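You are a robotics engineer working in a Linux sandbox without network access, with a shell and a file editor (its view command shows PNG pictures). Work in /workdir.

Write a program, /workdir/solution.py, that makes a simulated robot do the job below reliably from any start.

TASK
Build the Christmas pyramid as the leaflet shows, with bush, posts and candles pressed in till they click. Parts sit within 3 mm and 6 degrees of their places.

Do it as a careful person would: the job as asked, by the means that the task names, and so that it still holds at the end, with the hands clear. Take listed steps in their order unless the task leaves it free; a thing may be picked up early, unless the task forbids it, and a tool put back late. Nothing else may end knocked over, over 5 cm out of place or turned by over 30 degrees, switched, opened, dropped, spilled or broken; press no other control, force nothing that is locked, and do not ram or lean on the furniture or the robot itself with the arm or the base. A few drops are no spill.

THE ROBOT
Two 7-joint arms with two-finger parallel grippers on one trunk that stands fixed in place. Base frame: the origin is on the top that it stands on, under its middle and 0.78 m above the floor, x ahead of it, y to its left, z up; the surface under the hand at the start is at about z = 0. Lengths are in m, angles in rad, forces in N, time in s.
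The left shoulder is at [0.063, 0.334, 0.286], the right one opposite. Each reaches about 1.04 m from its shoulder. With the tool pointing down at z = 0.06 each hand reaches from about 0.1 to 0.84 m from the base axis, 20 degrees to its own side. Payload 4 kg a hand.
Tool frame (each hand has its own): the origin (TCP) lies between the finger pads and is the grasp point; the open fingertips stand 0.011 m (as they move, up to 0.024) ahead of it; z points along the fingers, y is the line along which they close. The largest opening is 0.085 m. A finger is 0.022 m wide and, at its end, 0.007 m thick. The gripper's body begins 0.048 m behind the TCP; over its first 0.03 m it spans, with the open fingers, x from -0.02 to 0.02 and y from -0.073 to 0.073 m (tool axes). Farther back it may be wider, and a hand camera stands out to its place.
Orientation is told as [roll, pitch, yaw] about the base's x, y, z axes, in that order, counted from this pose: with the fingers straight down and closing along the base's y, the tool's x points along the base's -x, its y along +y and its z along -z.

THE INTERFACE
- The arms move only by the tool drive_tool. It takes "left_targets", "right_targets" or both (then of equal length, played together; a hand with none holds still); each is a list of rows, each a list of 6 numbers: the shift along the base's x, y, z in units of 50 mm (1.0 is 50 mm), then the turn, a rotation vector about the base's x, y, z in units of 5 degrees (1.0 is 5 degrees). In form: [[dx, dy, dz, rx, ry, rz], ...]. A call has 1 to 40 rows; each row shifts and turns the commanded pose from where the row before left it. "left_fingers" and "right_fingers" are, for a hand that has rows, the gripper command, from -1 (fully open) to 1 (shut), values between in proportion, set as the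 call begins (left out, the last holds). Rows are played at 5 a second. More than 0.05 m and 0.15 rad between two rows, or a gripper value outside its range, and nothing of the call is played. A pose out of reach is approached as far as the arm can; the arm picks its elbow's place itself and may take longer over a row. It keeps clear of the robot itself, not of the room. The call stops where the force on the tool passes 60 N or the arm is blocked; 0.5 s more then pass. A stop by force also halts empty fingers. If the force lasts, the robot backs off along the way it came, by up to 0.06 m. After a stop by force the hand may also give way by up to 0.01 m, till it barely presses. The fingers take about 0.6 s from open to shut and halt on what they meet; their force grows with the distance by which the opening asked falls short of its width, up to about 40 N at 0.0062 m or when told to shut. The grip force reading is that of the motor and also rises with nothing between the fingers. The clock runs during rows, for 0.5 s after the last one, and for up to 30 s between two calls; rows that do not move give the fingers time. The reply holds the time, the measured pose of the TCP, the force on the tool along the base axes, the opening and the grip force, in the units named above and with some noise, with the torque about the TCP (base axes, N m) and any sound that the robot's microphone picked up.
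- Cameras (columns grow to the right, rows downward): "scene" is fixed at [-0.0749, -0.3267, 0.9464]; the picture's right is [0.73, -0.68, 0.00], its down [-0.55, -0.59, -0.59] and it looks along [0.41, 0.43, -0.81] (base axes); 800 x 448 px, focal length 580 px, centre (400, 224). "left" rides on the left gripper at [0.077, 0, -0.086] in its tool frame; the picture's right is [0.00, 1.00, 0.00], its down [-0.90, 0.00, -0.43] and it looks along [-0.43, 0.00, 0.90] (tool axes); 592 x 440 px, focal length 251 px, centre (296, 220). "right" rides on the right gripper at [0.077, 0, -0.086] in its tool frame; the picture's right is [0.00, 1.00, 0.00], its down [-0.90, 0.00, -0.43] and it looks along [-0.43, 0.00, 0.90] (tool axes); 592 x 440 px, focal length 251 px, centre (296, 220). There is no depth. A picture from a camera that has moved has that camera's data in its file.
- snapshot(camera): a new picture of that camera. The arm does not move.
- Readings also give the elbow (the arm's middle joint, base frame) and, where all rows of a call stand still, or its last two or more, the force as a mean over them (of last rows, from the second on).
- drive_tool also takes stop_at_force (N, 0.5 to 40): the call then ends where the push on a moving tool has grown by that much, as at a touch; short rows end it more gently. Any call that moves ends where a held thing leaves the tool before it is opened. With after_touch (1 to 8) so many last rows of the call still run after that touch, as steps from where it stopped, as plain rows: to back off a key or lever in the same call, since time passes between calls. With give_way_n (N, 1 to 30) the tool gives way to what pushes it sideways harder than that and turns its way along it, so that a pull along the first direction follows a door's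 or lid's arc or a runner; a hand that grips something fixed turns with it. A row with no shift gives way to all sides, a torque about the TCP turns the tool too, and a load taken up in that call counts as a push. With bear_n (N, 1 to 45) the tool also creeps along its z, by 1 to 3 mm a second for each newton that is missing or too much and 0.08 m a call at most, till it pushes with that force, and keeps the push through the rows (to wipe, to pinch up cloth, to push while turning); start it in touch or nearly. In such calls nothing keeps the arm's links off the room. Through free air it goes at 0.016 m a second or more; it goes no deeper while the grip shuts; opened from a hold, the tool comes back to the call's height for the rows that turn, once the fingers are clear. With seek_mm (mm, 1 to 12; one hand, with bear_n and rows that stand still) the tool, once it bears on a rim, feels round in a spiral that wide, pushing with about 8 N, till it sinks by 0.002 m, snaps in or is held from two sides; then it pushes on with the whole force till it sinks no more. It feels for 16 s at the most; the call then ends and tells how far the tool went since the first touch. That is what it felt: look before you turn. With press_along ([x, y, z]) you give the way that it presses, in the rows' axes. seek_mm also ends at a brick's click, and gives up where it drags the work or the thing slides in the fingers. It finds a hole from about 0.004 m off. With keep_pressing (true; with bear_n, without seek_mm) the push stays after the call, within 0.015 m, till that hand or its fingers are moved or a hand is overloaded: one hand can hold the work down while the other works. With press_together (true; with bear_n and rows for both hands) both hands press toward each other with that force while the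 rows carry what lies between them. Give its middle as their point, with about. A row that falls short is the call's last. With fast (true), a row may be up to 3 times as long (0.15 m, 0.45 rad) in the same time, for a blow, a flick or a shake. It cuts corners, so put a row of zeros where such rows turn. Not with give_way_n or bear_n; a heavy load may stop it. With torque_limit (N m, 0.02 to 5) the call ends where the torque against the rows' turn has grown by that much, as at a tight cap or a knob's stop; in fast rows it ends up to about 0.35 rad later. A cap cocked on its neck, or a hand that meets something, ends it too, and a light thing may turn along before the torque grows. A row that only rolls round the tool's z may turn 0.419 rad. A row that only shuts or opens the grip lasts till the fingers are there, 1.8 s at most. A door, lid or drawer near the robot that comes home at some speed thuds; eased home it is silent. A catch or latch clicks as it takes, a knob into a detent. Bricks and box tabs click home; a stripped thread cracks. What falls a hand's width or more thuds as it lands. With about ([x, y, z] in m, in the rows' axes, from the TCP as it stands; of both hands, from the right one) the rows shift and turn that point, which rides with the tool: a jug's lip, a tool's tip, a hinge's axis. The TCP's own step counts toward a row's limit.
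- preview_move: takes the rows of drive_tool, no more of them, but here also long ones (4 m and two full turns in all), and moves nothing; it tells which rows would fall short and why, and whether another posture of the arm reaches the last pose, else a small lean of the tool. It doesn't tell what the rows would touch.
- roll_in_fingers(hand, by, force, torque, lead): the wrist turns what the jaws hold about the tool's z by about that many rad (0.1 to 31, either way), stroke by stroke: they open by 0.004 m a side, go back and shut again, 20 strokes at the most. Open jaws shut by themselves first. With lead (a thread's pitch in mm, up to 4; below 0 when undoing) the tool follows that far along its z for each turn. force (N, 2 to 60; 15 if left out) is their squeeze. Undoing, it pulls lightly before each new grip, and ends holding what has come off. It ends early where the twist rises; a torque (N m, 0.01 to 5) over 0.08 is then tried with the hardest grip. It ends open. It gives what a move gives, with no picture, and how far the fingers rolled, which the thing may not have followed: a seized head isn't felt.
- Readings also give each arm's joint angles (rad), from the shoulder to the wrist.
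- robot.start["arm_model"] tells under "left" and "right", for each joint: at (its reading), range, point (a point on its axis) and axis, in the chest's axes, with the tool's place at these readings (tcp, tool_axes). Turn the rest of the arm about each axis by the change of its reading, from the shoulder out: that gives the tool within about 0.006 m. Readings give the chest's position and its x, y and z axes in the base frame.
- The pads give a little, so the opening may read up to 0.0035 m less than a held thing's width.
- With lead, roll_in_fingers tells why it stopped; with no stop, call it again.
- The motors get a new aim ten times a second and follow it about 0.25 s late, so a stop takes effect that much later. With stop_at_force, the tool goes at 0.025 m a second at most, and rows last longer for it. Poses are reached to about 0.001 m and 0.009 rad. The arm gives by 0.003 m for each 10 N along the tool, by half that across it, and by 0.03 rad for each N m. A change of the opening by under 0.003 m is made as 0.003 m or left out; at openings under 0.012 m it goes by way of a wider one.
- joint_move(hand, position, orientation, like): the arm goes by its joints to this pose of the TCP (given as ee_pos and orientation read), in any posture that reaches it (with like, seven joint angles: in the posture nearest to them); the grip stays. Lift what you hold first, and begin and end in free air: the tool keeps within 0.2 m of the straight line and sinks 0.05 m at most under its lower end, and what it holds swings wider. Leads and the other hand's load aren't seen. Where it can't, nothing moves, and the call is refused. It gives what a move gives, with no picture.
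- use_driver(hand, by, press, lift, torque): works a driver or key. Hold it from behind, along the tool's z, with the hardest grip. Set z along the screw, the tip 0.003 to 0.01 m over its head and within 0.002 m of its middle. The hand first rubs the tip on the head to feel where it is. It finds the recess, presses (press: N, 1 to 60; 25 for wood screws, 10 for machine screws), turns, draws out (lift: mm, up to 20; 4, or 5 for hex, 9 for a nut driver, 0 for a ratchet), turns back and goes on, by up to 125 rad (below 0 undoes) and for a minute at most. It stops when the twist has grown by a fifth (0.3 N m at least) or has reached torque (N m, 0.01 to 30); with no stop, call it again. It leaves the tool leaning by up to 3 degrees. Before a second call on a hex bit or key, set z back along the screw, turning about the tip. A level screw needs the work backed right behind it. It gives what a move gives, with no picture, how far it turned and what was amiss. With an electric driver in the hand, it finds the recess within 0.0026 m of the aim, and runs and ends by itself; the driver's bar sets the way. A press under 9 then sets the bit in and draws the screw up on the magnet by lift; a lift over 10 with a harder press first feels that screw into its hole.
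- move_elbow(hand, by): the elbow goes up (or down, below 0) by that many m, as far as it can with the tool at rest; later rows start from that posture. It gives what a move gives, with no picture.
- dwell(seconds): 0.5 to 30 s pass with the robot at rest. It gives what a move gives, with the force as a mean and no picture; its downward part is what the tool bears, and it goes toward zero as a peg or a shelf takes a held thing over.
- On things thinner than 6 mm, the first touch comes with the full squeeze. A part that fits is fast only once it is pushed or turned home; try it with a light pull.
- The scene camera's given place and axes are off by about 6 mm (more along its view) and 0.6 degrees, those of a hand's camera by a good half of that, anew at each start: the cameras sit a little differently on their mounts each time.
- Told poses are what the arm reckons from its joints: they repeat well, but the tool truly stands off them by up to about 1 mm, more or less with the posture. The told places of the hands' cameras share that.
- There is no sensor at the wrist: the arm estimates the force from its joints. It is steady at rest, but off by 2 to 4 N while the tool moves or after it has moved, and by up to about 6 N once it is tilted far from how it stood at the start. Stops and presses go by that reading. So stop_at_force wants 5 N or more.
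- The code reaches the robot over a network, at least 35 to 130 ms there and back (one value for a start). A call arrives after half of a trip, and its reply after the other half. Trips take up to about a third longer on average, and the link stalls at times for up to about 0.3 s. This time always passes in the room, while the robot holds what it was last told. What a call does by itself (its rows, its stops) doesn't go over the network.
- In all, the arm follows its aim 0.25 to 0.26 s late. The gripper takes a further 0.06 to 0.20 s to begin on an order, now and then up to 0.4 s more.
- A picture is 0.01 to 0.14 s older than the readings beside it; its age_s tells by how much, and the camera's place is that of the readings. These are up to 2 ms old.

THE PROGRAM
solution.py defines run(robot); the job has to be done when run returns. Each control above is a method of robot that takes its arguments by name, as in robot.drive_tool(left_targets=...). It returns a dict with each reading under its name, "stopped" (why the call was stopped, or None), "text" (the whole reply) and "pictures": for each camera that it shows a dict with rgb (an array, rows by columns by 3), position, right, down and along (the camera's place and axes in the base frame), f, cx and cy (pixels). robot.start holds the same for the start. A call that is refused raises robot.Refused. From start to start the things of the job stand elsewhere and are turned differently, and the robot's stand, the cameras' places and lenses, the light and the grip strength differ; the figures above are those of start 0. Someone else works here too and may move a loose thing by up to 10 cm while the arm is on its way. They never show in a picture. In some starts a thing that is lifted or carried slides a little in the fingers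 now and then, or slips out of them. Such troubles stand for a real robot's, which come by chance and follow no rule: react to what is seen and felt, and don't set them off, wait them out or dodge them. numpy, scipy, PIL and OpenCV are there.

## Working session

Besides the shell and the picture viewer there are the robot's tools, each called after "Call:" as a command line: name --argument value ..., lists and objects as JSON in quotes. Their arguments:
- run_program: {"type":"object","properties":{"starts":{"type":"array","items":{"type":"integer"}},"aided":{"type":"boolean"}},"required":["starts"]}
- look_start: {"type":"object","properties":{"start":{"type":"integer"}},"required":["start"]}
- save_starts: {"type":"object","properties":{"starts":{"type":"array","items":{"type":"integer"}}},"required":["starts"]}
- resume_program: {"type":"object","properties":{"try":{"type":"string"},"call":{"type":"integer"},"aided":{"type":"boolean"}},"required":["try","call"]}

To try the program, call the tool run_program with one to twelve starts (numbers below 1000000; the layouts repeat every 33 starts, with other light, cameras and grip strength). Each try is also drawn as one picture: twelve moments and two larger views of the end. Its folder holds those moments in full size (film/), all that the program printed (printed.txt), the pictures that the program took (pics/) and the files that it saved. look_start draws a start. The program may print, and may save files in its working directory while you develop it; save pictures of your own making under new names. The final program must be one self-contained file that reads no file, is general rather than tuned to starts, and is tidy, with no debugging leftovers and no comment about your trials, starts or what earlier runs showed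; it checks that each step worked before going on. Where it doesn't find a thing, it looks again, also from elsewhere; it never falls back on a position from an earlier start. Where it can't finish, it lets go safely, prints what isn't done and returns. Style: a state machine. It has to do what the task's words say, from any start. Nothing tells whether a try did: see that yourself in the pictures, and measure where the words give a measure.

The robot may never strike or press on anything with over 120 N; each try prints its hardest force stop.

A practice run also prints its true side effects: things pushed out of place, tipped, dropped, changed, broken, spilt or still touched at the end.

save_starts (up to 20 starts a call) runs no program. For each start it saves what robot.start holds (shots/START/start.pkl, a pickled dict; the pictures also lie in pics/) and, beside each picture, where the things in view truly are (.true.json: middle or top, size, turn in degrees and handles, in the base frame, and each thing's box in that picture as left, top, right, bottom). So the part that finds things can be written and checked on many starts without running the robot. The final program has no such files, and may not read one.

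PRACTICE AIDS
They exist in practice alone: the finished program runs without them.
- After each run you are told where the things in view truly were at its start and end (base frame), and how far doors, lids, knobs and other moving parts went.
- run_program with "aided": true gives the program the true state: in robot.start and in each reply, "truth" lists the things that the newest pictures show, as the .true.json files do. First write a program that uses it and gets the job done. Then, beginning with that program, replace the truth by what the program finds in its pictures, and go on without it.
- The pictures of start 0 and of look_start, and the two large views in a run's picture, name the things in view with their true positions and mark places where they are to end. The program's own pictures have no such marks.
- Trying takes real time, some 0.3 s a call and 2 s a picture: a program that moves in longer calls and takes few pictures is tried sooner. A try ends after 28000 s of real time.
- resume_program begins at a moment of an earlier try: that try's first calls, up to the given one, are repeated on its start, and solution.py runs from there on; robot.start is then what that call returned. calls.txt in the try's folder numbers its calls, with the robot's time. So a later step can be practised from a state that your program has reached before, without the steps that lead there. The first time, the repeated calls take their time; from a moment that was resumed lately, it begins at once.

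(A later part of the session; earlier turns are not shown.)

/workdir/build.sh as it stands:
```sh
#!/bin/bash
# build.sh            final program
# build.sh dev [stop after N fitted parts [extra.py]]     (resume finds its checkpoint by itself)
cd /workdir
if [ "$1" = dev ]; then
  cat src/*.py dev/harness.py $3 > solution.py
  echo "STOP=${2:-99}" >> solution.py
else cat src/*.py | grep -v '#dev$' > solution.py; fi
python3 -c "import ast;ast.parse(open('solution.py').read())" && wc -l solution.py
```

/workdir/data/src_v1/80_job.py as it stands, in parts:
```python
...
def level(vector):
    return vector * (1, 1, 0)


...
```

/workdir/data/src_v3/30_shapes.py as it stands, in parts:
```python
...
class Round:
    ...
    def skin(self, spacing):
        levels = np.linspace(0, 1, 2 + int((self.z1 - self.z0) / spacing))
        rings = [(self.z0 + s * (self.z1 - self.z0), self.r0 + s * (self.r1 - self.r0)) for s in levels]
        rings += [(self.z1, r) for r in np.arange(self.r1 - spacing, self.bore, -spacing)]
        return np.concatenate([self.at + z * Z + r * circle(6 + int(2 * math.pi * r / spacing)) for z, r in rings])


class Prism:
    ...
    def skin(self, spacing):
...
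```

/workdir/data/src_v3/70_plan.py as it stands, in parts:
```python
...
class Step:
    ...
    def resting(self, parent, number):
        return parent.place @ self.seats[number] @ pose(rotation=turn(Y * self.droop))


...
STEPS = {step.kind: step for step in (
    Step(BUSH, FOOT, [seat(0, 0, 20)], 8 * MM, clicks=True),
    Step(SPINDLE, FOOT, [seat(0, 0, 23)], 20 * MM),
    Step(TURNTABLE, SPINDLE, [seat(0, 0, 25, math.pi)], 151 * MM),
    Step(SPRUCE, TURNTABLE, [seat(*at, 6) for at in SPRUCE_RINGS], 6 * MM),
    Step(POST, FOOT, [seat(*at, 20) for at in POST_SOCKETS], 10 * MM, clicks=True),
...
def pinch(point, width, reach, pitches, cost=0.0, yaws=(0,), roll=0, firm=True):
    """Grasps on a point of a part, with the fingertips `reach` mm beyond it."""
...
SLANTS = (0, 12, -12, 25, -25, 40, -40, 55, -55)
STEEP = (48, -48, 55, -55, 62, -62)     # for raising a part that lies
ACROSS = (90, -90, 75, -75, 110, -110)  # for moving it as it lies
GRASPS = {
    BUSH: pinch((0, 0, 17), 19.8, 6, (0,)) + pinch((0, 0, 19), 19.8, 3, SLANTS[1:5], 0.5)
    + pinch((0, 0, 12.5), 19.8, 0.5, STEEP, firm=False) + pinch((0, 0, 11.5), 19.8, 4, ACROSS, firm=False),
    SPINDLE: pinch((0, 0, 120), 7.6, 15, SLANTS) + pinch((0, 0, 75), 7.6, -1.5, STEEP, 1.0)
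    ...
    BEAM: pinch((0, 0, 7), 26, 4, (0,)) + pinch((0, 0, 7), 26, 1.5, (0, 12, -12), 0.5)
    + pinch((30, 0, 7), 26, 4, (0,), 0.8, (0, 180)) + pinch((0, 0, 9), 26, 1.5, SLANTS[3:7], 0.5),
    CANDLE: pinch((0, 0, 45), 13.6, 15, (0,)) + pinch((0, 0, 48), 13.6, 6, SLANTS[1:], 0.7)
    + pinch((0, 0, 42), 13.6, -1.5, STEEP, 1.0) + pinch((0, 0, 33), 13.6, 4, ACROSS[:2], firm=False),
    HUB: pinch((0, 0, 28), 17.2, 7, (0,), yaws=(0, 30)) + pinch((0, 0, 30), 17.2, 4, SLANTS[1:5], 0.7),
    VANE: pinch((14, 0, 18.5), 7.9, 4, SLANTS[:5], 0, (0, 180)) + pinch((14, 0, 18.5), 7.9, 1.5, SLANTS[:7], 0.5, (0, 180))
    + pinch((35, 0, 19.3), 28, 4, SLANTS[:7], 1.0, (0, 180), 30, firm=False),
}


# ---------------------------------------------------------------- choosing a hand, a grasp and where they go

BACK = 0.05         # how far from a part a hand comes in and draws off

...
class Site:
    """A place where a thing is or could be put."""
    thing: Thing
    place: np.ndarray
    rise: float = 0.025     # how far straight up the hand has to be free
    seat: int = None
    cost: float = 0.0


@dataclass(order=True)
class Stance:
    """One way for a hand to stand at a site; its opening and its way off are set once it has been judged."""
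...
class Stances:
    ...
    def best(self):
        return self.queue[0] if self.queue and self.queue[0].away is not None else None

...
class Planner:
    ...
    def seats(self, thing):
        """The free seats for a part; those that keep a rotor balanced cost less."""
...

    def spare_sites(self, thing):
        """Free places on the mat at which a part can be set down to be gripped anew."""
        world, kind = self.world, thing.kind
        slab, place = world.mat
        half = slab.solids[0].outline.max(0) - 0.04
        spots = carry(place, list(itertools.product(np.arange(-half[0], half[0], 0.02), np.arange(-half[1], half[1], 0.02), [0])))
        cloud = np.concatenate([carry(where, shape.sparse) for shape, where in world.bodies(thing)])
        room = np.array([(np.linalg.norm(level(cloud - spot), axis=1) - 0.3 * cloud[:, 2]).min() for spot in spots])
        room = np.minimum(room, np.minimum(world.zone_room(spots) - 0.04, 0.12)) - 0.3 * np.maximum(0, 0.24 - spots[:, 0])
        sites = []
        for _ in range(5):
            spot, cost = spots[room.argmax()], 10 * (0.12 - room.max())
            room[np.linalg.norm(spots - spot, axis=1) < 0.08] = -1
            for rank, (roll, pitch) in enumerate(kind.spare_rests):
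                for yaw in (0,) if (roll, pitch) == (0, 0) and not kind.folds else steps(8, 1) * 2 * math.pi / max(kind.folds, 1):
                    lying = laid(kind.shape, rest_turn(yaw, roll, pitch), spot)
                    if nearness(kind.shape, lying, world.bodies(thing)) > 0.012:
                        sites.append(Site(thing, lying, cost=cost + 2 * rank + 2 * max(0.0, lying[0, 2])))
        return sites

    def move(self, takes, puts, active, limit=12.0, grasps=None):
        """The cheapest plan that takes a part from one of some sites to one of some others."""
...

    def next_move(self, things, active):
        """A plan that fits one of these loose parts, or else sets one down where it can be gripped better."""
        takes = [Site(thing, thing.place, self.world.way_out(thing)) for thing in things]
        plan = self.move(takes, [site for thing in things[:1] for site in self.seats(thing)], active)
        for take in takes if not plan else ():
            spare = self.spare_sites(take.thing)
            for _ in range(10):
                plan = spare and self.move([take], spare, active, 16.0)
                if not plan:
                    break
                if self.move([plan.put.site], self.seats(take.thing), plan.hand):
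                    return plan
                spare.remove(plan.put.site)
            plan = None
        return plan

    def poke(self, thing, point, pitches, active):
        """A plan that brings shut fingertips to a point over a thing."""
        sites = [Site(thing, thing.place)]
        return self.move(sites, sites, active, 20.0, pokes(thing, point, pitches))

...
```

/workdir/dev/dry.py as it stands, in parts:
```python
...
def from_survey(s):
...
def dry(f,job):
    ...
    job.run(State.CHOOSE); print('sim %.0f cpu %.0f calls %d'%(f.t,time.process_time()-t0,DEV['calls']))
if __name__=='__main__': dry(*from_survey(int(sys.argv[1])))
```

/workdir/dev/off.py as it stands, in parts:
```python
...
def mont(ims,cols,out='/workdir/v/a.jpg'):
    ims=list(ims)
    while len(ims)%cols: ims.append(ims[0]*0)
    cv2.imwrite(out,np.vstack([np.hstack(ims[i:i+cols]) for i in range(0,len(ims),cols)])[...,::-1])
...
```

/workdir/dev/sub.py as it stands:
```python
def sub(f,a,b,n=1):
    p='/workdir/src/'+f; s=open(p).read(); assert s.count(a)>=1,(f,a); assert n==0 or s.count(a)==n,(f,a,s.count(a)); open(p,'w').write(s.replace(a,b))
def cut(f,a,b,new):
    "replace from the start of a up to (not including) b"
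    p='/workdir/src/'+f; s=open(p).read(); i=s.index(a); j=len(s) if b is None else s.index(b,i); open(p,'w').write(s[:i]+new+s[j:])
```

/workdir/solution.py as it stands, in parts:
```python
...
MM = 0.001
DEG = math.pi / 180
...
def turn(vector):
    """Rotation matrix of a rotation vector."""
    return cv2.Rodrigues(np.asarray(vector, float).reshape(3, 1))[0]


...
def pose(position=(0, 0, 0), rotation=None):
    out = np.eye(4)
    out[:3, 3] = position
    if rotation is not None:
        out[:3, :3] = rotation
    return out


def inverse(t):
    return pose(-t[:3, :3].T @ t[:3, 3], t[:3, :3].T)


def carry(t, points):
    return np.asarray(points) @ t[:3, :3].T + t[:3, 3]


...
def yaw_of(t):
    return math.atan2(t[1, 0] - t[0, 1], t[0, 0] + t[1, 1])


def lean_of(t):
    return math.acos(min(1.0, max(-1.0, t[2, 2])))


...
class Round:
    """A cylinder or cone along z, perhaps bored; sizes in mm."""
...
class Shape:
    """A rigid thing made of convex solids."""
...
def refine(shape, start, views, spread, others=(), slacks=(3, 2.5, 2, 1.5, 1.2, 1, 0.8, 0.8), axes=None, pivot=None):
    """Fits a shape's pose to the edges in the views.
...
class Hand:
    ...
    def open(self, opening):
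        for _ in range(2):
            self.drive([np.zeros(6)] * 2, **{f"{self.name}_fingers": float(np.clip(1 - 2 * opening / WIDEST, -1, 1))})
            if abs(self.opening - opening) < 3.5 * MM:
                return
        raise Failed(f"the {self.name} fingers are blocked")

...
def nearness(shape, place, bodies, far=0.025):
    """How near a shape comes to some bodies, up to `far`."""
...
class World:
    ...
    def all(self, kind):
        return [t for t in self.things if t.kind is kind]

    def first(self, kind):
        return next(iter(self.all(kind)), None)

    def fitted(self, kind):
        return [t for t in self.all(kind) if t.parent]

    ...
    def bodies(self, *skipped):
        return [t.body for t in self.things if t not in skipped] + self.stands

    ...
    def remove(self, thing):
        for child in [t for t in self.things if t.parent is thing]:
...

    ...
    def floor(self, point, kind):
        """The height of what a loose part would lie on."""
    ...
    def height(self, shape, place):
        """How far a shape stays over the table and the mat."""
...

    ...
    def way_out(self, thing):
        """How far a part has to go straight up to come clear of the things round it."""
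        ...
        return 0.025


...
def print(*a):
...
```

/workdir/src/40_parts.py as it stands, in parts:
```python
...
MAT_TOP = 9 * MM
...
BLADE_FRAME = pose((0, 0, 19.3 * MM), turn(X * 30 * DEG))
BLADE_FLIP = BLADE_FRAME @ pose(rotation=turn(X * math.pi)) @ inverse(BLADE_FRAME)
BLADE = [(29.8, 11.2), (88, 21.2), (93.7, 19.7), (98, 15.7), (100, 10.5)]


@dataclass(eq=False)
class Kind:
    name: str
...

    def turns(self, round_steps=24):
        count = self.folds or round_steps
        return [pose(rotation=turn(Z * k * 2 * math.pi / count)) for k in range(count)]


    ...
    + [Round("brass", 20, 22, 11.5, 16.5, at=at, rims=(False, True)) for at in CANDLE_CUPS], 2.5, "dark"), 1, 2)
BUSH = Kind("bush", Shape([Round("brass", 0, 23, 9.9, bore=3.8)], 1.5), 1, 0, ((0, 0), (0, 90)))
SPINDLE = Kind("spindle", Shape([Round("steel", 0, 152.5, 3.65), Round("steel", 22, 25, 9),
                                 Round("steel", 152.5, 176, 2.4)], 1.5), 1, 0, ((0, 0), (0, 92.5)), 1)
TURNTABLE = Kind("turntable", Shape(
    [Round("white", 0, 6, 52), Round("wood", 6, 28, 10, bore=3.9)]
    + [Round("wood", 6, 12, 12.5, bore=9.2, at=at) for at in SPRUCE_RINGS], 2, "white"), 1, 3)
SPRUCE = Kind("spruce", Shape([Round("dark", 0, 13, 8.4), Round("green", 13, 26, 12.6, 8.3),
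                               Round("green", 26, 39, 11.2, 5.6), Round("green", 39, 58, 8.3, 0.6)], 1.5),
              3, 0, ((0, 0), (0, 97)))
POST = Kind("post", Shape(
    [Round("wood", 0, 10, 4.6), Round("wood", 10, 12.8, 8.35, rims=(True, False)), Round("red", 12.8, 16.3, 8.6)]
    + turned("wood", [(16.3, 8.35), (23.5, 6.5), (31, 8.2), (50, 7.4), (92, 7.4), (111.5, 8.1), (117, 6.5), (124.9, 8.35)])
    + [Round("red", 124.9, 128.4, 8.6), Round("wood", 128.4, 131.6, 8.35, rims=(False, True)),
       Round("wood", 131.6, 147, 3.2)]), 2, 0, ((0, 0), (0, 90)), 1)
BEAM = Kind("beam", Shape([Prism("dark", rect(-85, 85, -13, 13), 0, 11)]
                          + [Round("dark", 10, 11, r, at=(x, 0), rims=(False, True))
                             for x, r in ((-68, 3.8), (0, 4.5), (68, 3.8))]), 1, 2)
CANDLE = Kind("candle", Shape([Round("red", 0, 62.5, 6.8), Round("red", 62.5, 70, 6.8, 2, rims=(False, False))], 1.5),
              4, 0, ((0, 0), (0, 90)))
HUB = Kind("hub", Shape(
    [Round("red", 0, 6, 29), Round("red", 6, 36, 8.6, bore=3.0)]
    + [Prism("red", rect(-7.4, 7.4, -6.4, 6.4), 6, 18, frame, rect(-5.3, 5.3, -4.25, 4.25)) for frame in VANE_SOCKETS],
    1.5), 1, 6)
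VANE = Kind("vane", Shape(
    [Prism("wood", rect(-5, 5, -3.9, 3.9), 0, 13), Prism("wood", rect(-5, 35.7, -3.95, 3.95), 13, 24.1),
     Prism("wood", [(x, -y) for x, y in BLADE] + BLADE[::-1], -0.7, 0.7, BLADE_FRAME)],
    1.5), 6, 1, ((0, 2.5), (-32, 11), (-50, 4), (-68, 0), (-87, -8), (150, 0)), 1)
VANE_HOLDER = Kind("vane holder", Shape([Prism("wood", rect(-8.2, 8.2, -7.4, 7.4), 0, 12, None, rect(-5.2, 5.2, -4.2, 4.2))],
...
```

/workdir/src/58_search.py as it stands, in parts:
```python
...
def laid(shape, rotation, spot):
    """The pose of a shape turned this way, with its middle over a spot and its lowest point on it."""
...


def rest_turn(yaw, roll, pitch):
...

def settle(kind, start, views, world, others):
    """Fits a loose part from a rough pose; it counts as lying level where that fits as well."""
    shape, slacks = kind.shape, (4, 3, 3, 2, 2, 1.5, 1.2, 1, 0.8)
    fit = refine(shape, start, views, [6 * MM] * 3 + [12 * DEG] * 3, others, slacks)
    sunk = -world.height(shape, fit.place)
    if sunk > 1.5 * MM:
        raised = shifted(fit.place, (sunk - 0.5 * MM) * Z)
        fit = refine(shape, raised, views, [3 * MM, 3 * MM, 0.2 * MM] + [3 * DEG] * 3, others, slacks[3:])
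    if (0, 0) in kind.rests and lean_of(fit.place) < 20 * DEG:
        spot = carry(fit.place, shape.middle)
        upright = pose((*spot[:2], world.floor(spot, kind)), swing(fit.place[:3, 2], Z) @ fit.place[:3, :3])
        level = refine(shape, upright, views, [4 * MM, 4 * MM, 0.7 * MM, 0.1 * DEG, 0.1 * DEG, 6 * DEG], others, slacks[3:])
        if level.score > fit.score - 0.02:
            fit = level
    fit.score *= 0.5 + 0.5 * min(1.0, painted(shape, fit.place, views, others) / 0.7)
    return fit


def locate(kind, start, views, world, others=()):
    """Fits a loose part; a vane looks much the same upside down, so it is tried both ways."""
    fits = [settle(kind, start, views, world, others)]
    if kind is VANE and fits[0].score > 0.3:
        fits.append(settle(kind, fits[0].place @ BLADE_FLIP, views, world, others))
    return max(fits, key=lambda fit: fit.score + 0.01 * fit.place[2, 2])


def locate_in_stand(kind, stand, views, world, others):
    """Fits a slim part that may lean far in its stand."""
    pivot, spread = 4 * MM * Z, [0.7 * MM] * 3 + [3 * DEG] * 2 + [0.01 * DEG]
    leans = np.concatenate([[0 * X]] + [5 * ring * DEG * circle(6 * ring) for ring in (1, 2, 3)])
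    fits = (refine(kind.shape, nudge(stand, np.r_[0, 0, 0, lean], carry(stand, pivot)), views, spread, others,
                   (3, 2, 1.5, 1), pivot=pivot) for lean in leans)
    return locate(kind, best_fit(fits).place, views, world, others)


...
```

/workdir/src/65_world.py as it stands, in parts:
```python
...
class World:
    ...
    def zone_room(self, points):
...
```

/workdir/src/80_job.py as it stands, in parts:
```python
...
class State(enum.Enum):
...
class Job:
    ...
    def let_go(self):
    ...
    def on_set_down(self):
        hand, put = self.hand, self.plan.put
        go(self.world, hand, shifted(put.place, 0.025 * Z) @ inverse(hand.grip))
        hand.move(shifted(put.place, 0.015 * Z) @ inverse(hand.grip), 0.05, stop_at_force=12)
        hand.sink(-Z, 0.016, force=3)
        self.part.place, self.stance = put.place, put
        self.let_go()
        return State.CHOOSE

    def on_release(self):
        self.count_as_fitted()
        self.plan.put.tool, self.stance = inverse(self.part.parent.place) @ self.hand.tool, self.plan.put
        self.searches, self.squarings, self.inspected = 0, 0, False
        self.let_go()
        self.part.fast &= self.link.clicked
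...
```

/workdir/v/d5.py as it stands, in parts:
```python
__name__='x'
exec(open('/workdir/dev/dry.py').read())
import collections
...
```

```bash
cd /workdir; mkdir -p data/src_v4 && cp src/*.py data/src_v4/; cat > v/e1.py <<'E'
exec(open('dev/sub.py').read())
cut('40_parts.py','@dataclass(eq=False)\nclass Kind','    def turns(','''def end_for_end(length):
    return pose(length * MM * Z, turn(X * math.pi))


@dataclass(eq=False)
class Kind:
    name: str
    shape: Shape
    count: int
    folds: int                  # turns about z that look alike; 0 for a round thing
    rests: tuple = ((0, 0),)    # roll and pitch in degrees at which it can lie on a level top
    spares: tuple = ((0, 0),)   # those at which it is set down to be gripped anew
    tips: tuple = ()            # those from which it falls the right way up
    flip: np.ndarray = None     # the half turn after which it looks much the same

''')
sub('40_parts.py','''BUSH = Kind("bush", Shape([Round("brass", 0, 23, 9.9, bore=3.8)], 1.5), 1, 0, ((0, 0), (0, 90)))''',
'''BUSH = Kind("bush", Shape([Round("brass", 0, 3, 9.9, rims=(True, False)),
                           Round("brass", 3, 23, 9.9, bore=3.8, rims=(False, True))], 1.5),
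            1, 0, rests=((0, 0), (0, 90)), spares=((0, 0), (0, 90)), flip=end_for_end(23))''')
sub('40_parts.py','''1.5), 1, 0, ((0, 0), (0, 92.5)), 1)''','''1.5),
               1, 0, rests=((0, 0), (0, 92.5)), spares=((0, 92.5),))''')
sub('40_parts.py','''3, 0, ((0, 0), (0, 97)))''','''3, 0, rests=((0, 0), (0, 97)), spares=((0, 0), (0, 97)))''')
sub('40_parts.py','''147, 3.2)]), 2, 0, ((0, 0), (0, 90)), 1)''','''147, 3.2)]),
    2, 0, rests=((0, 0), (0, 90)), spares=((0, 90),), flip=end_for_end(141.2))''')
sub('40_parts.py','''(68, 3.8))]), 1, 2)''','''(68, 3.8))]),
            1, 2, rests=((0, 0), (90, 0)), tips=((45, 0), (-45, 0)))''')
sub('40_parts.py','''4, 0, ((0, 0), (0, 90)))''','''4, 0, rests=((0, 0), (0, 90)), spares=((0, 0), (0, 90)), flip=end_for_end(68))''')
sub('40_parts.py','''    1.5), 1, 6)''','''    1.5), 1, 6, rests=((0, 0), (0, 92), (0, 137)), tips=((0, 25), (0, 45)))''')
sub('40_parts.py','''1.5), 6, 1, ((0, 2.5), (-32, 11), (-50, 4), (-68, 0), (-87, -8), (150, 0)), 1)''',
'''1.5), 6, 1, rests=((0, 2.5), (-32, 11), (-50, 4), (-68, 0), (-87, -8), (150, 0)), spares=((-32, 11),),
    tips=((0, 60), (-25, 60), (0, -60), (-25, -60)), flip=BLADE_FRAME @ end_for_end(0) @ inverse(BLADE_FRAME))''')
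sub('40_parts.py','BLADE_FLIP = BLADE_FRAME @ pose(rotation=turn(X * math.pi)) @ inverse(BLADE_FRAME)\n','')
cut('58_search.py','def settle(','    sunk =','''def locate(kind, start, views, world, others=()):
    """Fits a loose part from a rough pose, either way round; it counts as lying level where that fits as well."""
    shape, spread, slacks = kind.shape, [6 * MM] * 3 + [12 * DEG] * 3, (4, 3, 3, 2, 2, 1.5, 1.2, 1, 0.8)
    fit = refine(shape, start, views, spread, others, slacks)
    if kind.flip is not None and fit.score > 0.3 and (kind is BUSH or lean_of(fit.place) > 20 * DEG):
        fit = max(fit, refine(shape, fit.place @ kind.flip, views, spread, others, slacks[2:]),
                  key=lambda fit: (fit.score - 0.25) * fit.count * (1 + 0.02 * fit.place[2, 2]))
''')
cut('58_search.py','def locate(kind, start, views, world, others=()):\n    """Fits a loose part; a vane','def locate_in_stand','')
sub('70_plan.py','''    def spare_sites(self, thing):
        """Free places on the mat at which a part can be set down to be gripped anew."""''','''    def spare_sites(self, thing, attitudes=None):
        """Free places on the mat at which a part can be set down to be gripped anew."""''')
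sub('70_plan.py','enumerate(kind.spare_rests)','enumerate(kind.spares if attitudes is None else attitudes)')
sub('70_plan.py','''sites.append(Site(thing, lying, cost=cost + 2 * rank + 2 * max(0.0, lying[0, 2])))''',
'''sites.append(Site(thing, lying, cost=cost + 2 * rank + 2 * max(0.0, lying[0, 2]),
                                          steady=(roll, pitch) in kind.spares))''')
sub('70_plan.py','''    cost: float = 0.0


@dataclass(order''','''    cost: float = 0.0
    steady: bool = True     # it stays as it is put there


@dataclass(order''')
cut('70_plan.py','    def next_move(','    def poke(','''    def regrip(self, take, active):
        """A plan that sets a part down at a site from which it can be fitted."""
        spare = self.spare_sites(take.thing)
        for _ in range(10):
            plan = spare and self.move([take], spare, active, 16.0)
            if not plan or self.move([plan.put.site], self.seats(take.thing), plan.hand):
                return plan
            spare.remove(plan.put.site)
        return None

    def right(self, take, active):
        """A plan that leaves an overturned part more nearly the right way up."""
        kind = take.thing.kind
        better = [a for a in kind.spares + kind.tips if lean_of(rest_turn(0, *a)) < lean_of(take.place) - 30 * DEG]
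        spare = self.spare_sites(take.thing, better)
        return spare and self.move([take], spare, active, 24.0)

    def next_move(self, things, active):
        """A plan that fits one of these loose parts, or else sets one down where it can be gripped better."""
        takes = [Site(thing, thing.place, self.world.way_out(thing)) for thing in things]
        detours = (way(take, active) for way in (self.regrip, self.right) for take in takes)
        return self.move(takes, self.seats(things[0]), active) or next(filter(None, detours), None)

''')
sub('70_plan.py','''ACROSS = (90, -90, 75, -75, 110, -110)  # for moving it as it lies
''','''ACROSS = (90, -90, 75, -75, 110, -110)  # for moving it as it lies
UNDER = (125, -125, 135, -135)          # for a part that lies upside down
''')
sub('70_plan.py','''pinch((0, 0, 11.5), 19.8, 4, ACROSS, firm=False),''','''pinch((0, 0, 11.5), 19.8, 4, ACROSS + UNDER, firm=False),''')
sub('70_plan.py','''SLANTS[3:7], 0.5),
    CANDLE''','''SLANTS[3:7], 0.5)
    + [g for side in (1, -1) for g in pinch((20, -7 * side, 5.5), 11, 4, (0,), 1.0, (0, 180), 90 * side, firm=False)],
    CANDLE''')
sub('70_plan.py','''SLANTS[1:5], 0.7),
    VANE''','''SLANTS[1:5], 0.7)
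    + pinch((0, 0, 29), 17.2, 4, STEEP, 1.0, (0, 30), firm=False)
    + pinch((0, 0, 3), 58, 5, ACROSS + UNDER, 1.0, (0, 15, 30, 45), firm=False),
    VANE''')
sub('70_plan.py','''(0, 180), 30, firm=False),
''','''(0, 180), 30, firm=False)
    + pinch((0, 0, 5), 7.8, 1.5, UNDER, 0, (0, 180), firm=False)
    + pinch((40, 0, 19.3), 28, -3, UNDER, 1.0, (0, 180), 30, firm=False),
''')
sub('80_job.py','''        self.let_go()
        return State.CHOOSE

    def on_release''','''        self.let_go()
        if put.site.steady:
            return State.CHOOSE
        self.spot = level(self.part.middle)
        self.world.remove(self.part)
        return State.SEARCH

    def on_release''')
E
python3 v/e1.py && ./build.sh dev && grep -n 'spare_rests\|held_rests\|BLADE_FLIP\|settle(' solution.py; cat > v/t16.py <<'E'
# planning for overturned parts: python3 v/t16.py world kind roll pitch n
exec(open('/workdir/dev/dry.py').read().replace("if __name__=='__main__'","if 0"))
rng=np.random.default_rng(0)
K={k.name:k for k in STEPS}
def trial(s,kind,roll,pitch):
    f,job=from_survey(s); w=job.world
    for h in job.hands:
        T=h.parking; f.put(h.name,T,h.arm.best(T)[0])
    job.link.readings.update(f.r)
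    for k,st in STEPS.items():
        if k is kind: break
        for i,t in enumerate(w.all(k)): t.parent=w.first(st.parent); t.seat=i; t.place=st.resting(t.parent,i); t.fast=True
    t=w.all(kind)[0]; home=t.middle
    while True:
        spot=home+rng.normal(0,0.04,3); spot[2]=w.floor(spot,kind)
        t.place=laid(kind.shape,rest_turn(rng.uniform(0,6.3),roll,pitch),spot)
        if nearness(kind.shape,t.place,w.bodies(t))>0.002 and w.height(*t.body)>-0.001: break
    out=[]; t0=time.process_time()
    for _ in range(4):
        p=job.planner.next_move([t],job.hands[0])
        if not p: out.append('NONE'); break
        if p.put.site.seat is not None: out.append('seat'); break
        out.append('%d%s'%(lean_of(p.put.place)/DEG,'' if p.put.site.steady else '!'))
        t.place=p.put.place if p.put.site.steady else laid(kind.shape,rest_turn(yaw_of(p.put.place),*kind.spares[0]),np.r_[carry(p.put.place,kind.shape.middle)[:2],MAT_TOP])
    return '>'.join(out)+'(%.0fs)'%(time.process_time()-t0)
for spec in sys.argv[1:]:
    k,r,p=spec.split(',')
    print(spec,[trial(s,K[k],float(r),float(p)) for s in (2,5,11,18,25,29)*2],flush=True)
E
(timeout 550 python3 v/t16.py bush,0,90 bush,180,0 candle,0,90 post,0,90 spindle,0,92.5 > v/a.txt 2>&1 &  timeout 550 python3 v/t16.py vane,150,0 hub,0,92 hub,0,137 beam,90,0 spruce,0,97 > v/b.txt 2>&1; wait); cat v/a.txt v/b.txt
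```

```text
2487 solution.py
Traceback (most recent call last):
  File "/workdir/v/t16.py", line 28, in <module>
    print(spec,[trial(s,K[k],float(r),float(p)) for s in (2,5,11,18,25,29)*2],flush=True)
    ~~~~~^^^^^^^^^^^^^^^^^^^^^^^^^^^^^^^^^^^^^^^^^^^^^^^^^^^^^^^^^^^^^^^^^^^^^^^^^^^^^^^^
TypeError: print() got an unexpected keyword argument 'flush'
Traceback (most recent call last):
  File "/workdir/v/t16.py", line 28, in <module>
    print(spec,[trial(s,K[k],float(r),float(p)) for s in (2,5,11,18,25,29)*2],flush=True)
    ~~~~~^^^^^^^^^^^^^^^^^^^^^^^^^^^^^^^^^^^^^^^^^^^^^^^^^^^^^^^^^^^^^^^^^^^^^^^^^^^^^^^^
TypeError: print() got an unexpected keyword argument 'flush'
```

```bash
cd /workdir; sed -i 's/    print(spec,/    builtins.print(spec,/' v/t16.py; (timeout 560 python3 v/t16.py bush,0,90 bush,180,0 candle,0,90 post,0,90 spindle,0,92.5 > v/a.txt 2>&1 &  timeout 560 python3 v/t16.py vane,150,0 hub,0,92 hub,0,137 beam,90,0 spruce,0,97 > v/b.txt 2>&1; wait); cat v/a.txt v/b.txt
```

```text
bush,0,90 ['0>seat(16s)', '0>seat(14s)', '0>seat(11s)', '0>seat(14s)', 'NONE(0s)', '0>seat(17s)', 'NONE(2s)', '0>seat(13s)', '0>seat(14s)', '0>seat(16s)', 'NONE(2s)', 'NONE(1s)']
bush,180,0 ['NONE(0s)', 'NONE(0s)', 'NONE(1s)', 'NONE(0s)', 'NONE(0s)', 'NONE(0s)', 'NONE(1s)', 'NONE(0s)', 'NONE(1s)', 'NONE(0s)', 'NONE(0s)', 'NONE(0s)']
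candle,0,90 ['seat(0s)', 'seat(0s)', 'seat(4s)', 'NONE(1s)', 'NONE(1s)', '90>seat(1s)', 'seat(1s)', 'seat(0s)', 'NONE(4s)', 'NONE(1s)', 'NONE(1s)', 'seat(0s)']
post,0,90 ['seat(0s)', 'NONE(1s)', 'NONE(1s)', 'NONE(1s)', 'NONE(2s)', 'seat(1s)', 'NONE(1s)', 'NONE(1s)', 'seat(0s)', 'NONE(1s)', 'NONE(1s)', 'NONE(1s)']
spindle,0,92.5 ['seat(0s)', 'seat(0s)', 'NONE(1s)', 'seat(0s)', 'NONE(0s)', 'seat(0s)', 'seat(0s)', 'NONE(0s)', '92>seat(1s)', 'seat(0s)', '92>seat(1s)', 'seat(0s)']
vane,150,0 ['NONE(0s)', 'NONE(0s)', '59!>seat(2s)', '59!>seat(2s)', '59!>seat(3s)', '59!>seat(2s)', '59!>seat(1s)', 'NONE(0s)', '59!>seat(2s)', 'NONE(0s)', 'NONE(0s)', 'NONE(0s)']
hub,0,92 ['0>seat(3s)', '0>seat(7s)', '0>seat(3s)', 'NONE(22s)', 'NONE(40s)', 'seat(0s)', '45!>seat(19s)', '25!>seat(12s)', '25!>seat(19s)', 'NONE(11s)', '0>seat(5s)', '0>seat(5s)']
hub,0,137 ['45!>seat(3s)', '25!>seat(2s)', '25!>seat(3s)', 'NONE(2s)', 'NONE(1s)', '25!>seat(1s)', '45!>seat(2s)', 'NONE(2s)', '45!>seat(2s)', '45!>seat(3s)', 'NONE(2s)', '45!>seat(3s)']
beam,90,0 ['45!>seat(1s)', '45!>seat(0s)', '45!>seat(1s)', '45!>seat(1s)', '45!>seat(1s)', '45!>seat(1s)', '45!>seat(1s)', '45!>seat(0s)', '45!>seat(1s)', '45!>seat(1s)', 'NONE(0s)', 'NONE(0s)']
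spruce,0,97 ['NONE(2s)', '97>seat(9s)', 'seat(2s)', '97>seat(8s)', 'NONE(1s)', 'seat(3s)', '97>seat(4s)', 'seat(1s)', '97>seat(6s)', '97>seat(6s)', 'NONE(6s)', 'seat(2s)']
```

```bash
cd /workdir; ls shots/2/pics shots/25/pics; python3 m.py 2 800 shots/2/pics/*scene.png shots/25/pics/*scene.png shots/5/pics/*scene.png shots/11/pics/*scene.png; cat m.py
```

```text
shots/2/pics:
000_left.json
000_left.png
000_left.true.json
000_right.json
000_right.png
000_right.true.json
000_scene.json
000_scene.png
000_scene.true.json

shots/25/pics:
000_left.json
000_left.png
000_left.true.json
000_right.json
000_right.png
000_right.true.json
000_scene.json
000_scene.png
000_scene.true.json
import sys,cv2,numpy as np
# m.py cols size files... -> v/a.jpg (square tiles)
cols,size=int(sys.argv[1]),int(sys.argv[2]); ims=[cv2.resize(cv2.imread(f),(size,size),interpolation=cv2.INTER_AREA) for f in sys.argv[3:]]
while len(ims)%cols: ims.append(ims[0]*0)
cv2.imwrite('/workdir/v/a.jpg',np.vstack([np.hstack(ims[i:i+cols]) for i in range(0,len(ims),cols)]))
```

View /workdir/v/a.jpg

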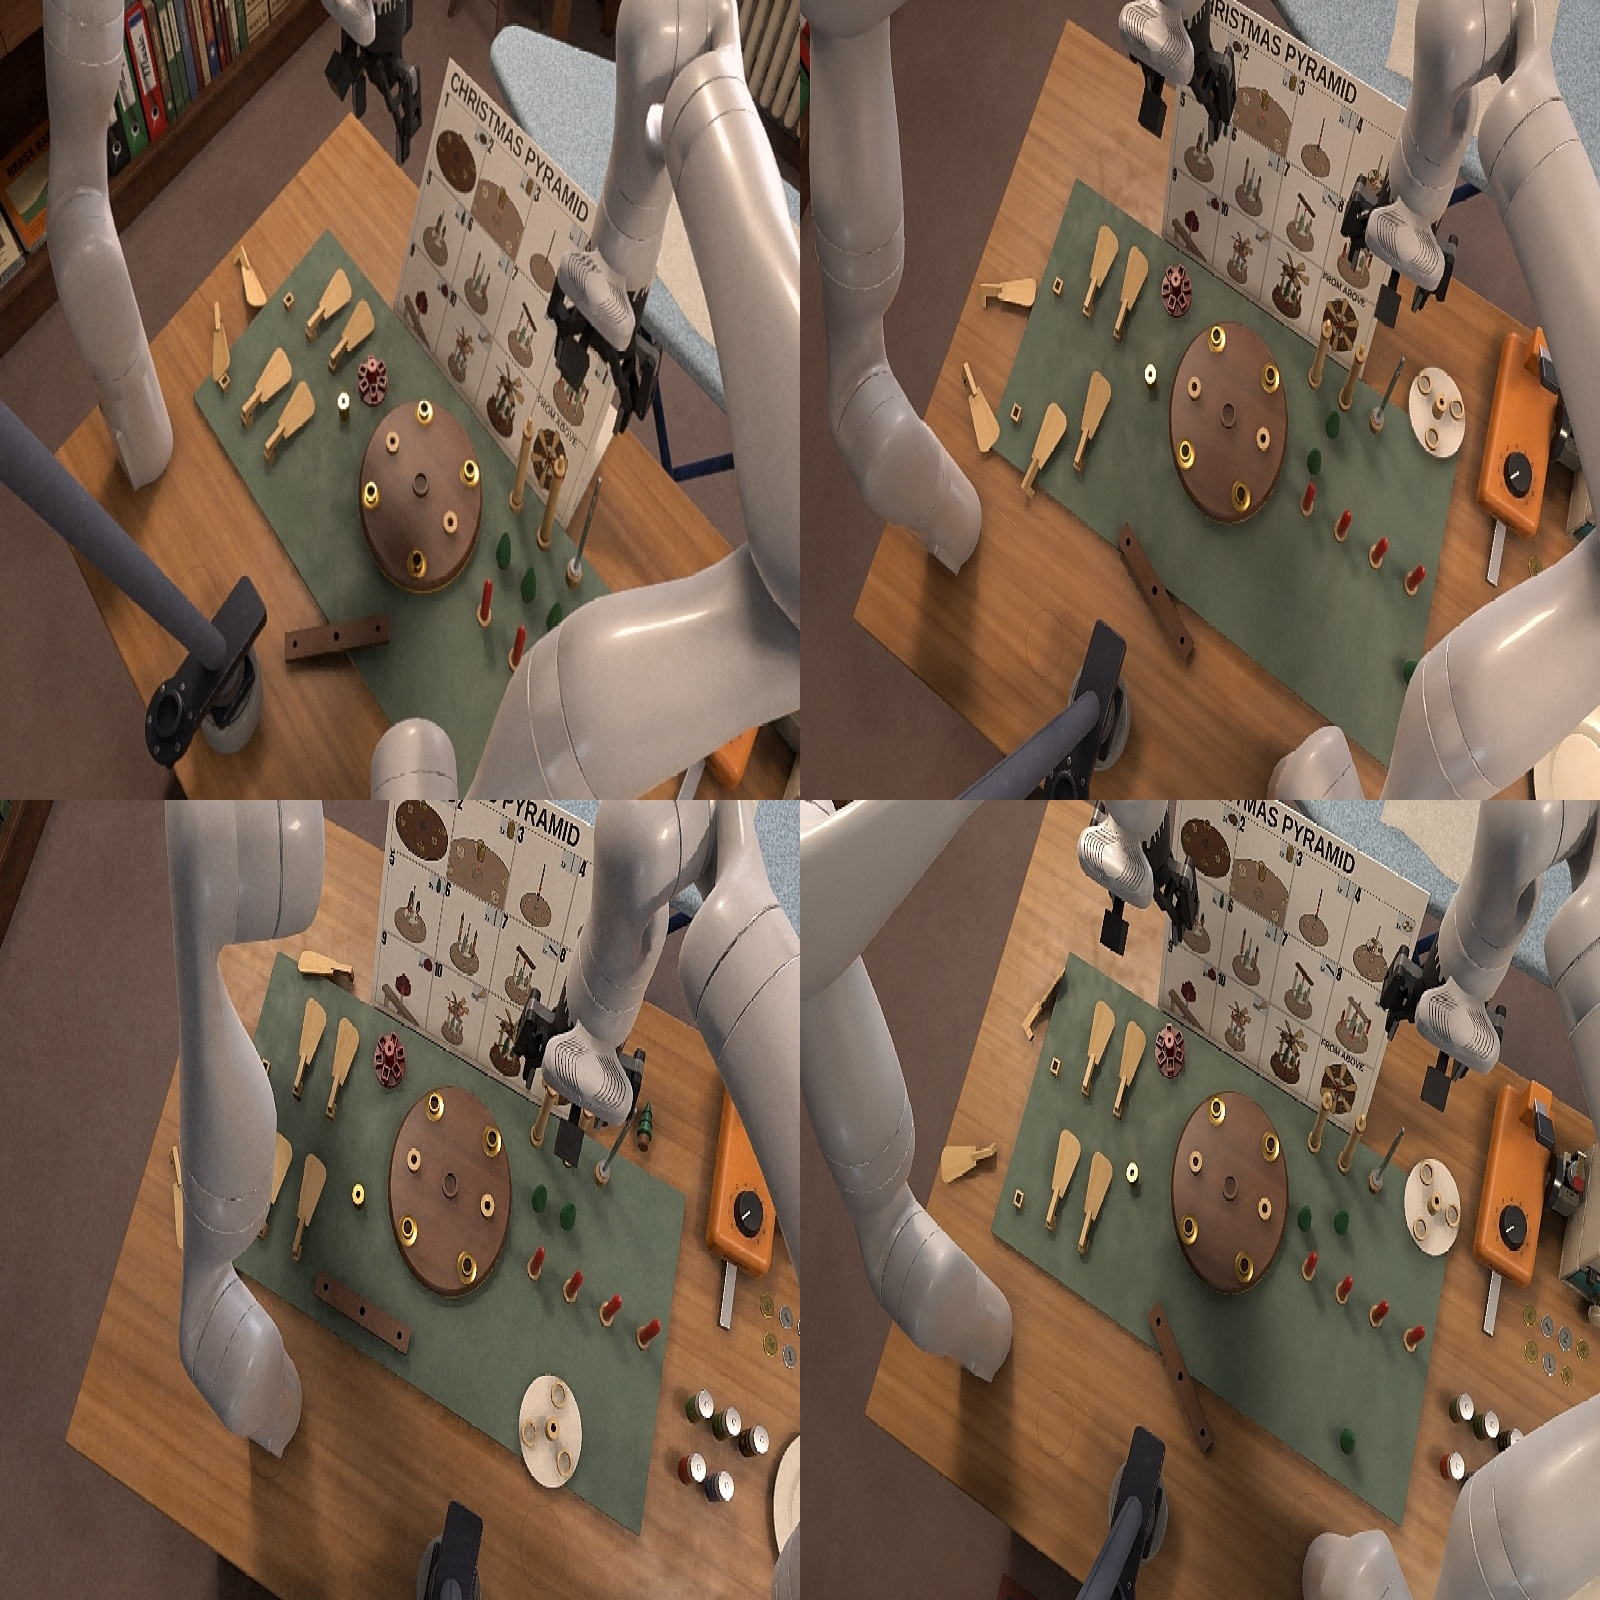

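```bash
cd /workdir; cat > v/e2.py <<'E'
exec(open('dev/sub.py').read())
cut('70_plan.py','GRASPS = {','\n\n# ---------------------------------------------------------------- choosing','''

def along(*spots):
    """Grasps for moving a slim part as it lies, each at a height on it and with its width there."""
    return [grasp for rank, (height, width) in enumerate(spots)
            for grasp in pinch((0, 0, height), width, 4, ACROSS[:2], 0.3 * rank, firm=False)
            + pinch((0, 0, height), width, 1.5, ACROSS[2:], 0.3 * rank, firm=False)]


GRASPS = {
    BUSH: pinch((0, 0, 17), 19.8, 6, (0,))
    + pinch((0, 0, 19), 19.8, 3, SLANTS[1:5], 0.5)
    + pinch((0, 0, 12.5), 19.8, 0.5, STEEP, firm=False)
    + pinch((0, 0, 10.5), 19.8, 0.5, UNDER, firm=False)
    + along((11.5, 19.8)),
    SPINDLE: pinch((0, 0, 120), 7.6, 15, SLANTS)
    + pinch((0, 0, 75), 7.6, -1.5, STEEP, 1.0)
    + along((70, 7.6), (42, 7.6), (105, 7.6), (12, 7.6)),
    TURNTABLE: pinch((0, 0, 21), 20, 4, (50, 58, -42), yaws=(0, 60))
    + pinch((0, 0, 20), 20, 9, (0,), yaws=(0, 30, 60, 90)),
    SPRUCE: pinch((0, 0, 26), 22.4, 7, SLANTS)
    + pinch((0, 0, 26), 22.4, 2.5, STEEP, 1.0)
    + along((21, 24), (32, 22.4), (8, 25)),
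    POST: pinch((0, 0, 100), 16, 15, (0,))
    + pinch((0, 0, 105), 16, 8, SLANTS[1:], 0.5)
    + pinch((0, 0, 100), 16, 0, STEEP, 1.0)
    + pinch((0, 0, 70), 15, 0, STEEP, 2.0)
    + along((72, 15), (48, 15.5), (96, 15.5), (20, 17), (122, 17)),
    BEAM: pinch((0, 0, 7), 26, 4, (0,))
    + pinch((0, 0, 7), 26, 1.5, (0, 12, -12), 0.5)
    + pinch((30, 0, 7), 26, 4, (0,), 0.8, (0, 180))
    + pinch((0, 0, 9), 26, 1.5, SLANTS[3:7], 0.5)
    + pinch((60, 0, 7), 26, 1.5, (0, 12, -12), 1.0, (0, 180), firm=False)
    + pinch((20, -7, 5.5), 11, 4, (0,), 1.0, (0, 180), 90, firm=False)
    + pinch((20, 7, 5.5), 11, 4, (0,), 1.0, (0, 180), -90, firm=False),
    CANDLE: pinch((0, 0, 45), 13.6, 15, (0,))
    + pinch((0, 0, 48), 13.6, 6, SLANTS[1:], 0.7)
    + pinch((0, 0, 42), 13.6, -1.5, STEEP, 1.0)
    + along((33, 13.6), (56, 13.6), (8, 13.6)),
    HUB: pinch((0, 0, 28), 17.2, 7, (0,), yaws=(0, 30))
    + pinch((0, 0, 30), 17.2, 4, SLANTS[1:5], 0.7)
    + pinch((0, 0, 29), 17.2, 4, STEEP[:2], 1.0, (0, 30), firm=False)
    + pinch((0, 0, 3), 58, 5, ACROSS[:1] + UNDER[:1], 1.0, (0, 15, 30, 45), firm=False),
    VANE: pinch((14, 0, 18.5), 7.9, 4, SLANTS[:5], 0, (0, 180))
    + pinch((14, 0, 18.5), 7.9, 1.5, SLANTS[:7], 0.5, (0, 180))
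    + pinch((35, 0, 19.3), 28, 4, SLANTS[:7], 1.0, (0, 180), 30, firm=False)
    + pinch((85, 0, 19.3), 42, 2, SLANTS[:3], 2.0, (0, 180), 30, firm=False)
    + pinch((0, 0, 5), 7.8, 1.5, UNDER, 0, (0, 180), firm=False)
    + pinch((40, 0, 19.3), 28, -3, UNDER + (180,), 1.0, (0, 180), 30, firm=False),
}
''')
sub('70_plan.py','ACROSS = (90, -90, 75, -75, 110, -110)  # for moving it as it lies','ACROSS = (90, -90, 70, -70, 110, -110)  # for moving it as it lies')
E
python3 v/e2.py; ./build.sh dev; python3 - <<'E'
s=open('/workdir/v/t16.py').read()
s=s.replace("and w.height(*t.body)>-0.001: break","and w.height(*t.body)>-0.001 and w.zone_room(carry(t.place,kind.shape.sparse)).min()>0: break")
s=s.replace("        if not p: out.append('NONE'); break","        if not p: out.append('NONE'); plot(w,t); break")
s=s.replace("def trial(","""IM=[]
def plot(w,t):
    im=np.full((300,300,3),255,np.uint8); c=t.middle
    for sh,T in w.bodies()+[(z,p) for z,p in w.zones]:
        for so in sh.solids:
            P=carry(T,so.skin(0.004)) if sh.radius<0.2 else carry(T,so.skin(0.05)); P=P[P[:,2]<0.1] if sh.radius>=0.2 else P
            if len(P): cv2.polylines(im,[cv2.convexHull((150-1000*(P-c)[:,[1,0]]).astype(np.int32))],True,(255,0,0) if T is t.place else (0,0,0) if sh.radius<0.2 else (0,160,0))
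    cv2.putText(im,'%s %s'%(t.kind.name,(c[:2]*1000).round()),(2,12),0,.45,(0,0,255)); IM.append(im)
    mont(IM,6,'/workdir/v/none_%s.jpg'%sys.argv[1].split(',')[0])
def trial(""")
open('/workdir/v/t16.py','w').write(s)
E
(timeout 560 python3 v/t16.py candle,0,90 post,0,90 spindle,0,92.5 bush,180,0  > v/a.txt 2>&1 &  timeout 560 python3 v/t16.py vane,150,0 vane,-32,11 spruce,0,97 > v/b.txt 2>&1; wait); cat v/a.txt v/b.txt
```

```text
2513 solution.py
candle,0,90 ['90>seat(2s)', 'seat(0s)', 'seat(0s)', 'seat(1s)', 'NONE(1s)', '90>seat(2s)', '90>seat(2s)', 'seat(0s)', '90>seat(3s)', 'seat(0s)', 'NONE(1s)', 'seat(0s)']
post,0,90 ['seat(2s)', 'seat(1s)', 'seat(1s)', 'seat(0s)', '90>seat(3s)', '90>seat(13s)', 'seat(0s)', 'seat(3s)', 'seat(0s)', '90>seat(7s)', 'NONE(3s)', 'NONE(4s)']
spindle,0,92.5 ['92>seat(1s)', '92>seat(1s)', '92>seat(2s)', 'seat(0s)', 'NONE(1s)', '92>seat(4s)', 'seat(0s)', 'seat(0s)', '92>seat(2s)', 'seat(0s)', '92>seat(1s)', 'NONE(0s)']
bush,180,0 ['90>NONE(53s)', '90>NONE(70s)', '90>NONE(25s)', '90>NONE(21s)', '90>NONE(12s)', '90>0>seat(42s)', '90>NONE(50s)', '90>0>seat(55s)', '90>NONE(27s)', '90>NONE(22s)', '90>NONE(18s)', '90>NONE(35s)']
vane,150,0 ['NONE(0s)', 'NONE(0s)', '59!>seat(2s)', '59!>seat(2s)', '59!>seat(3s)', '59!>seat(2s)', '59!>seat(1s)', 'NONE(0s)', '59!>seat(2s)', 'NONE(0s)', 'NONE(0s)', 'NONE(0s)']
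vane,-32,11 ['seat(1s)', 'seat(1s)', 'seat(2s)', 'seat(1s)', 'seat(2s)', 'seat(1s)', 'seat(2s)', 'seat(1s)', '33>seat(5s)', 'seat(1s)', 'seat(2s)', 'seat(1s)']
spruce,0,97 ['97>seat(17s)', '97>seat(12s)', '97>seat(15s)', '97>seat(5s)', 'NONE(2s)', 'NONE(3s)', '97>seat(6s)', '97>seat(13s)', 'NONE(4s)', '97>seat(16s)', '97>seat(15s)', 'seat(1s)']
```

```bash
cd /workdir; python3 -c "
import cv2,numpy as np
a=cv2.imread('v/none_candle.jpg');b=cv2.imread('v/none_vane.jpg');cv2.imwrite('v/a.jpg',np.vstack([a[:600],b]))"
```

```text
(no output)
```

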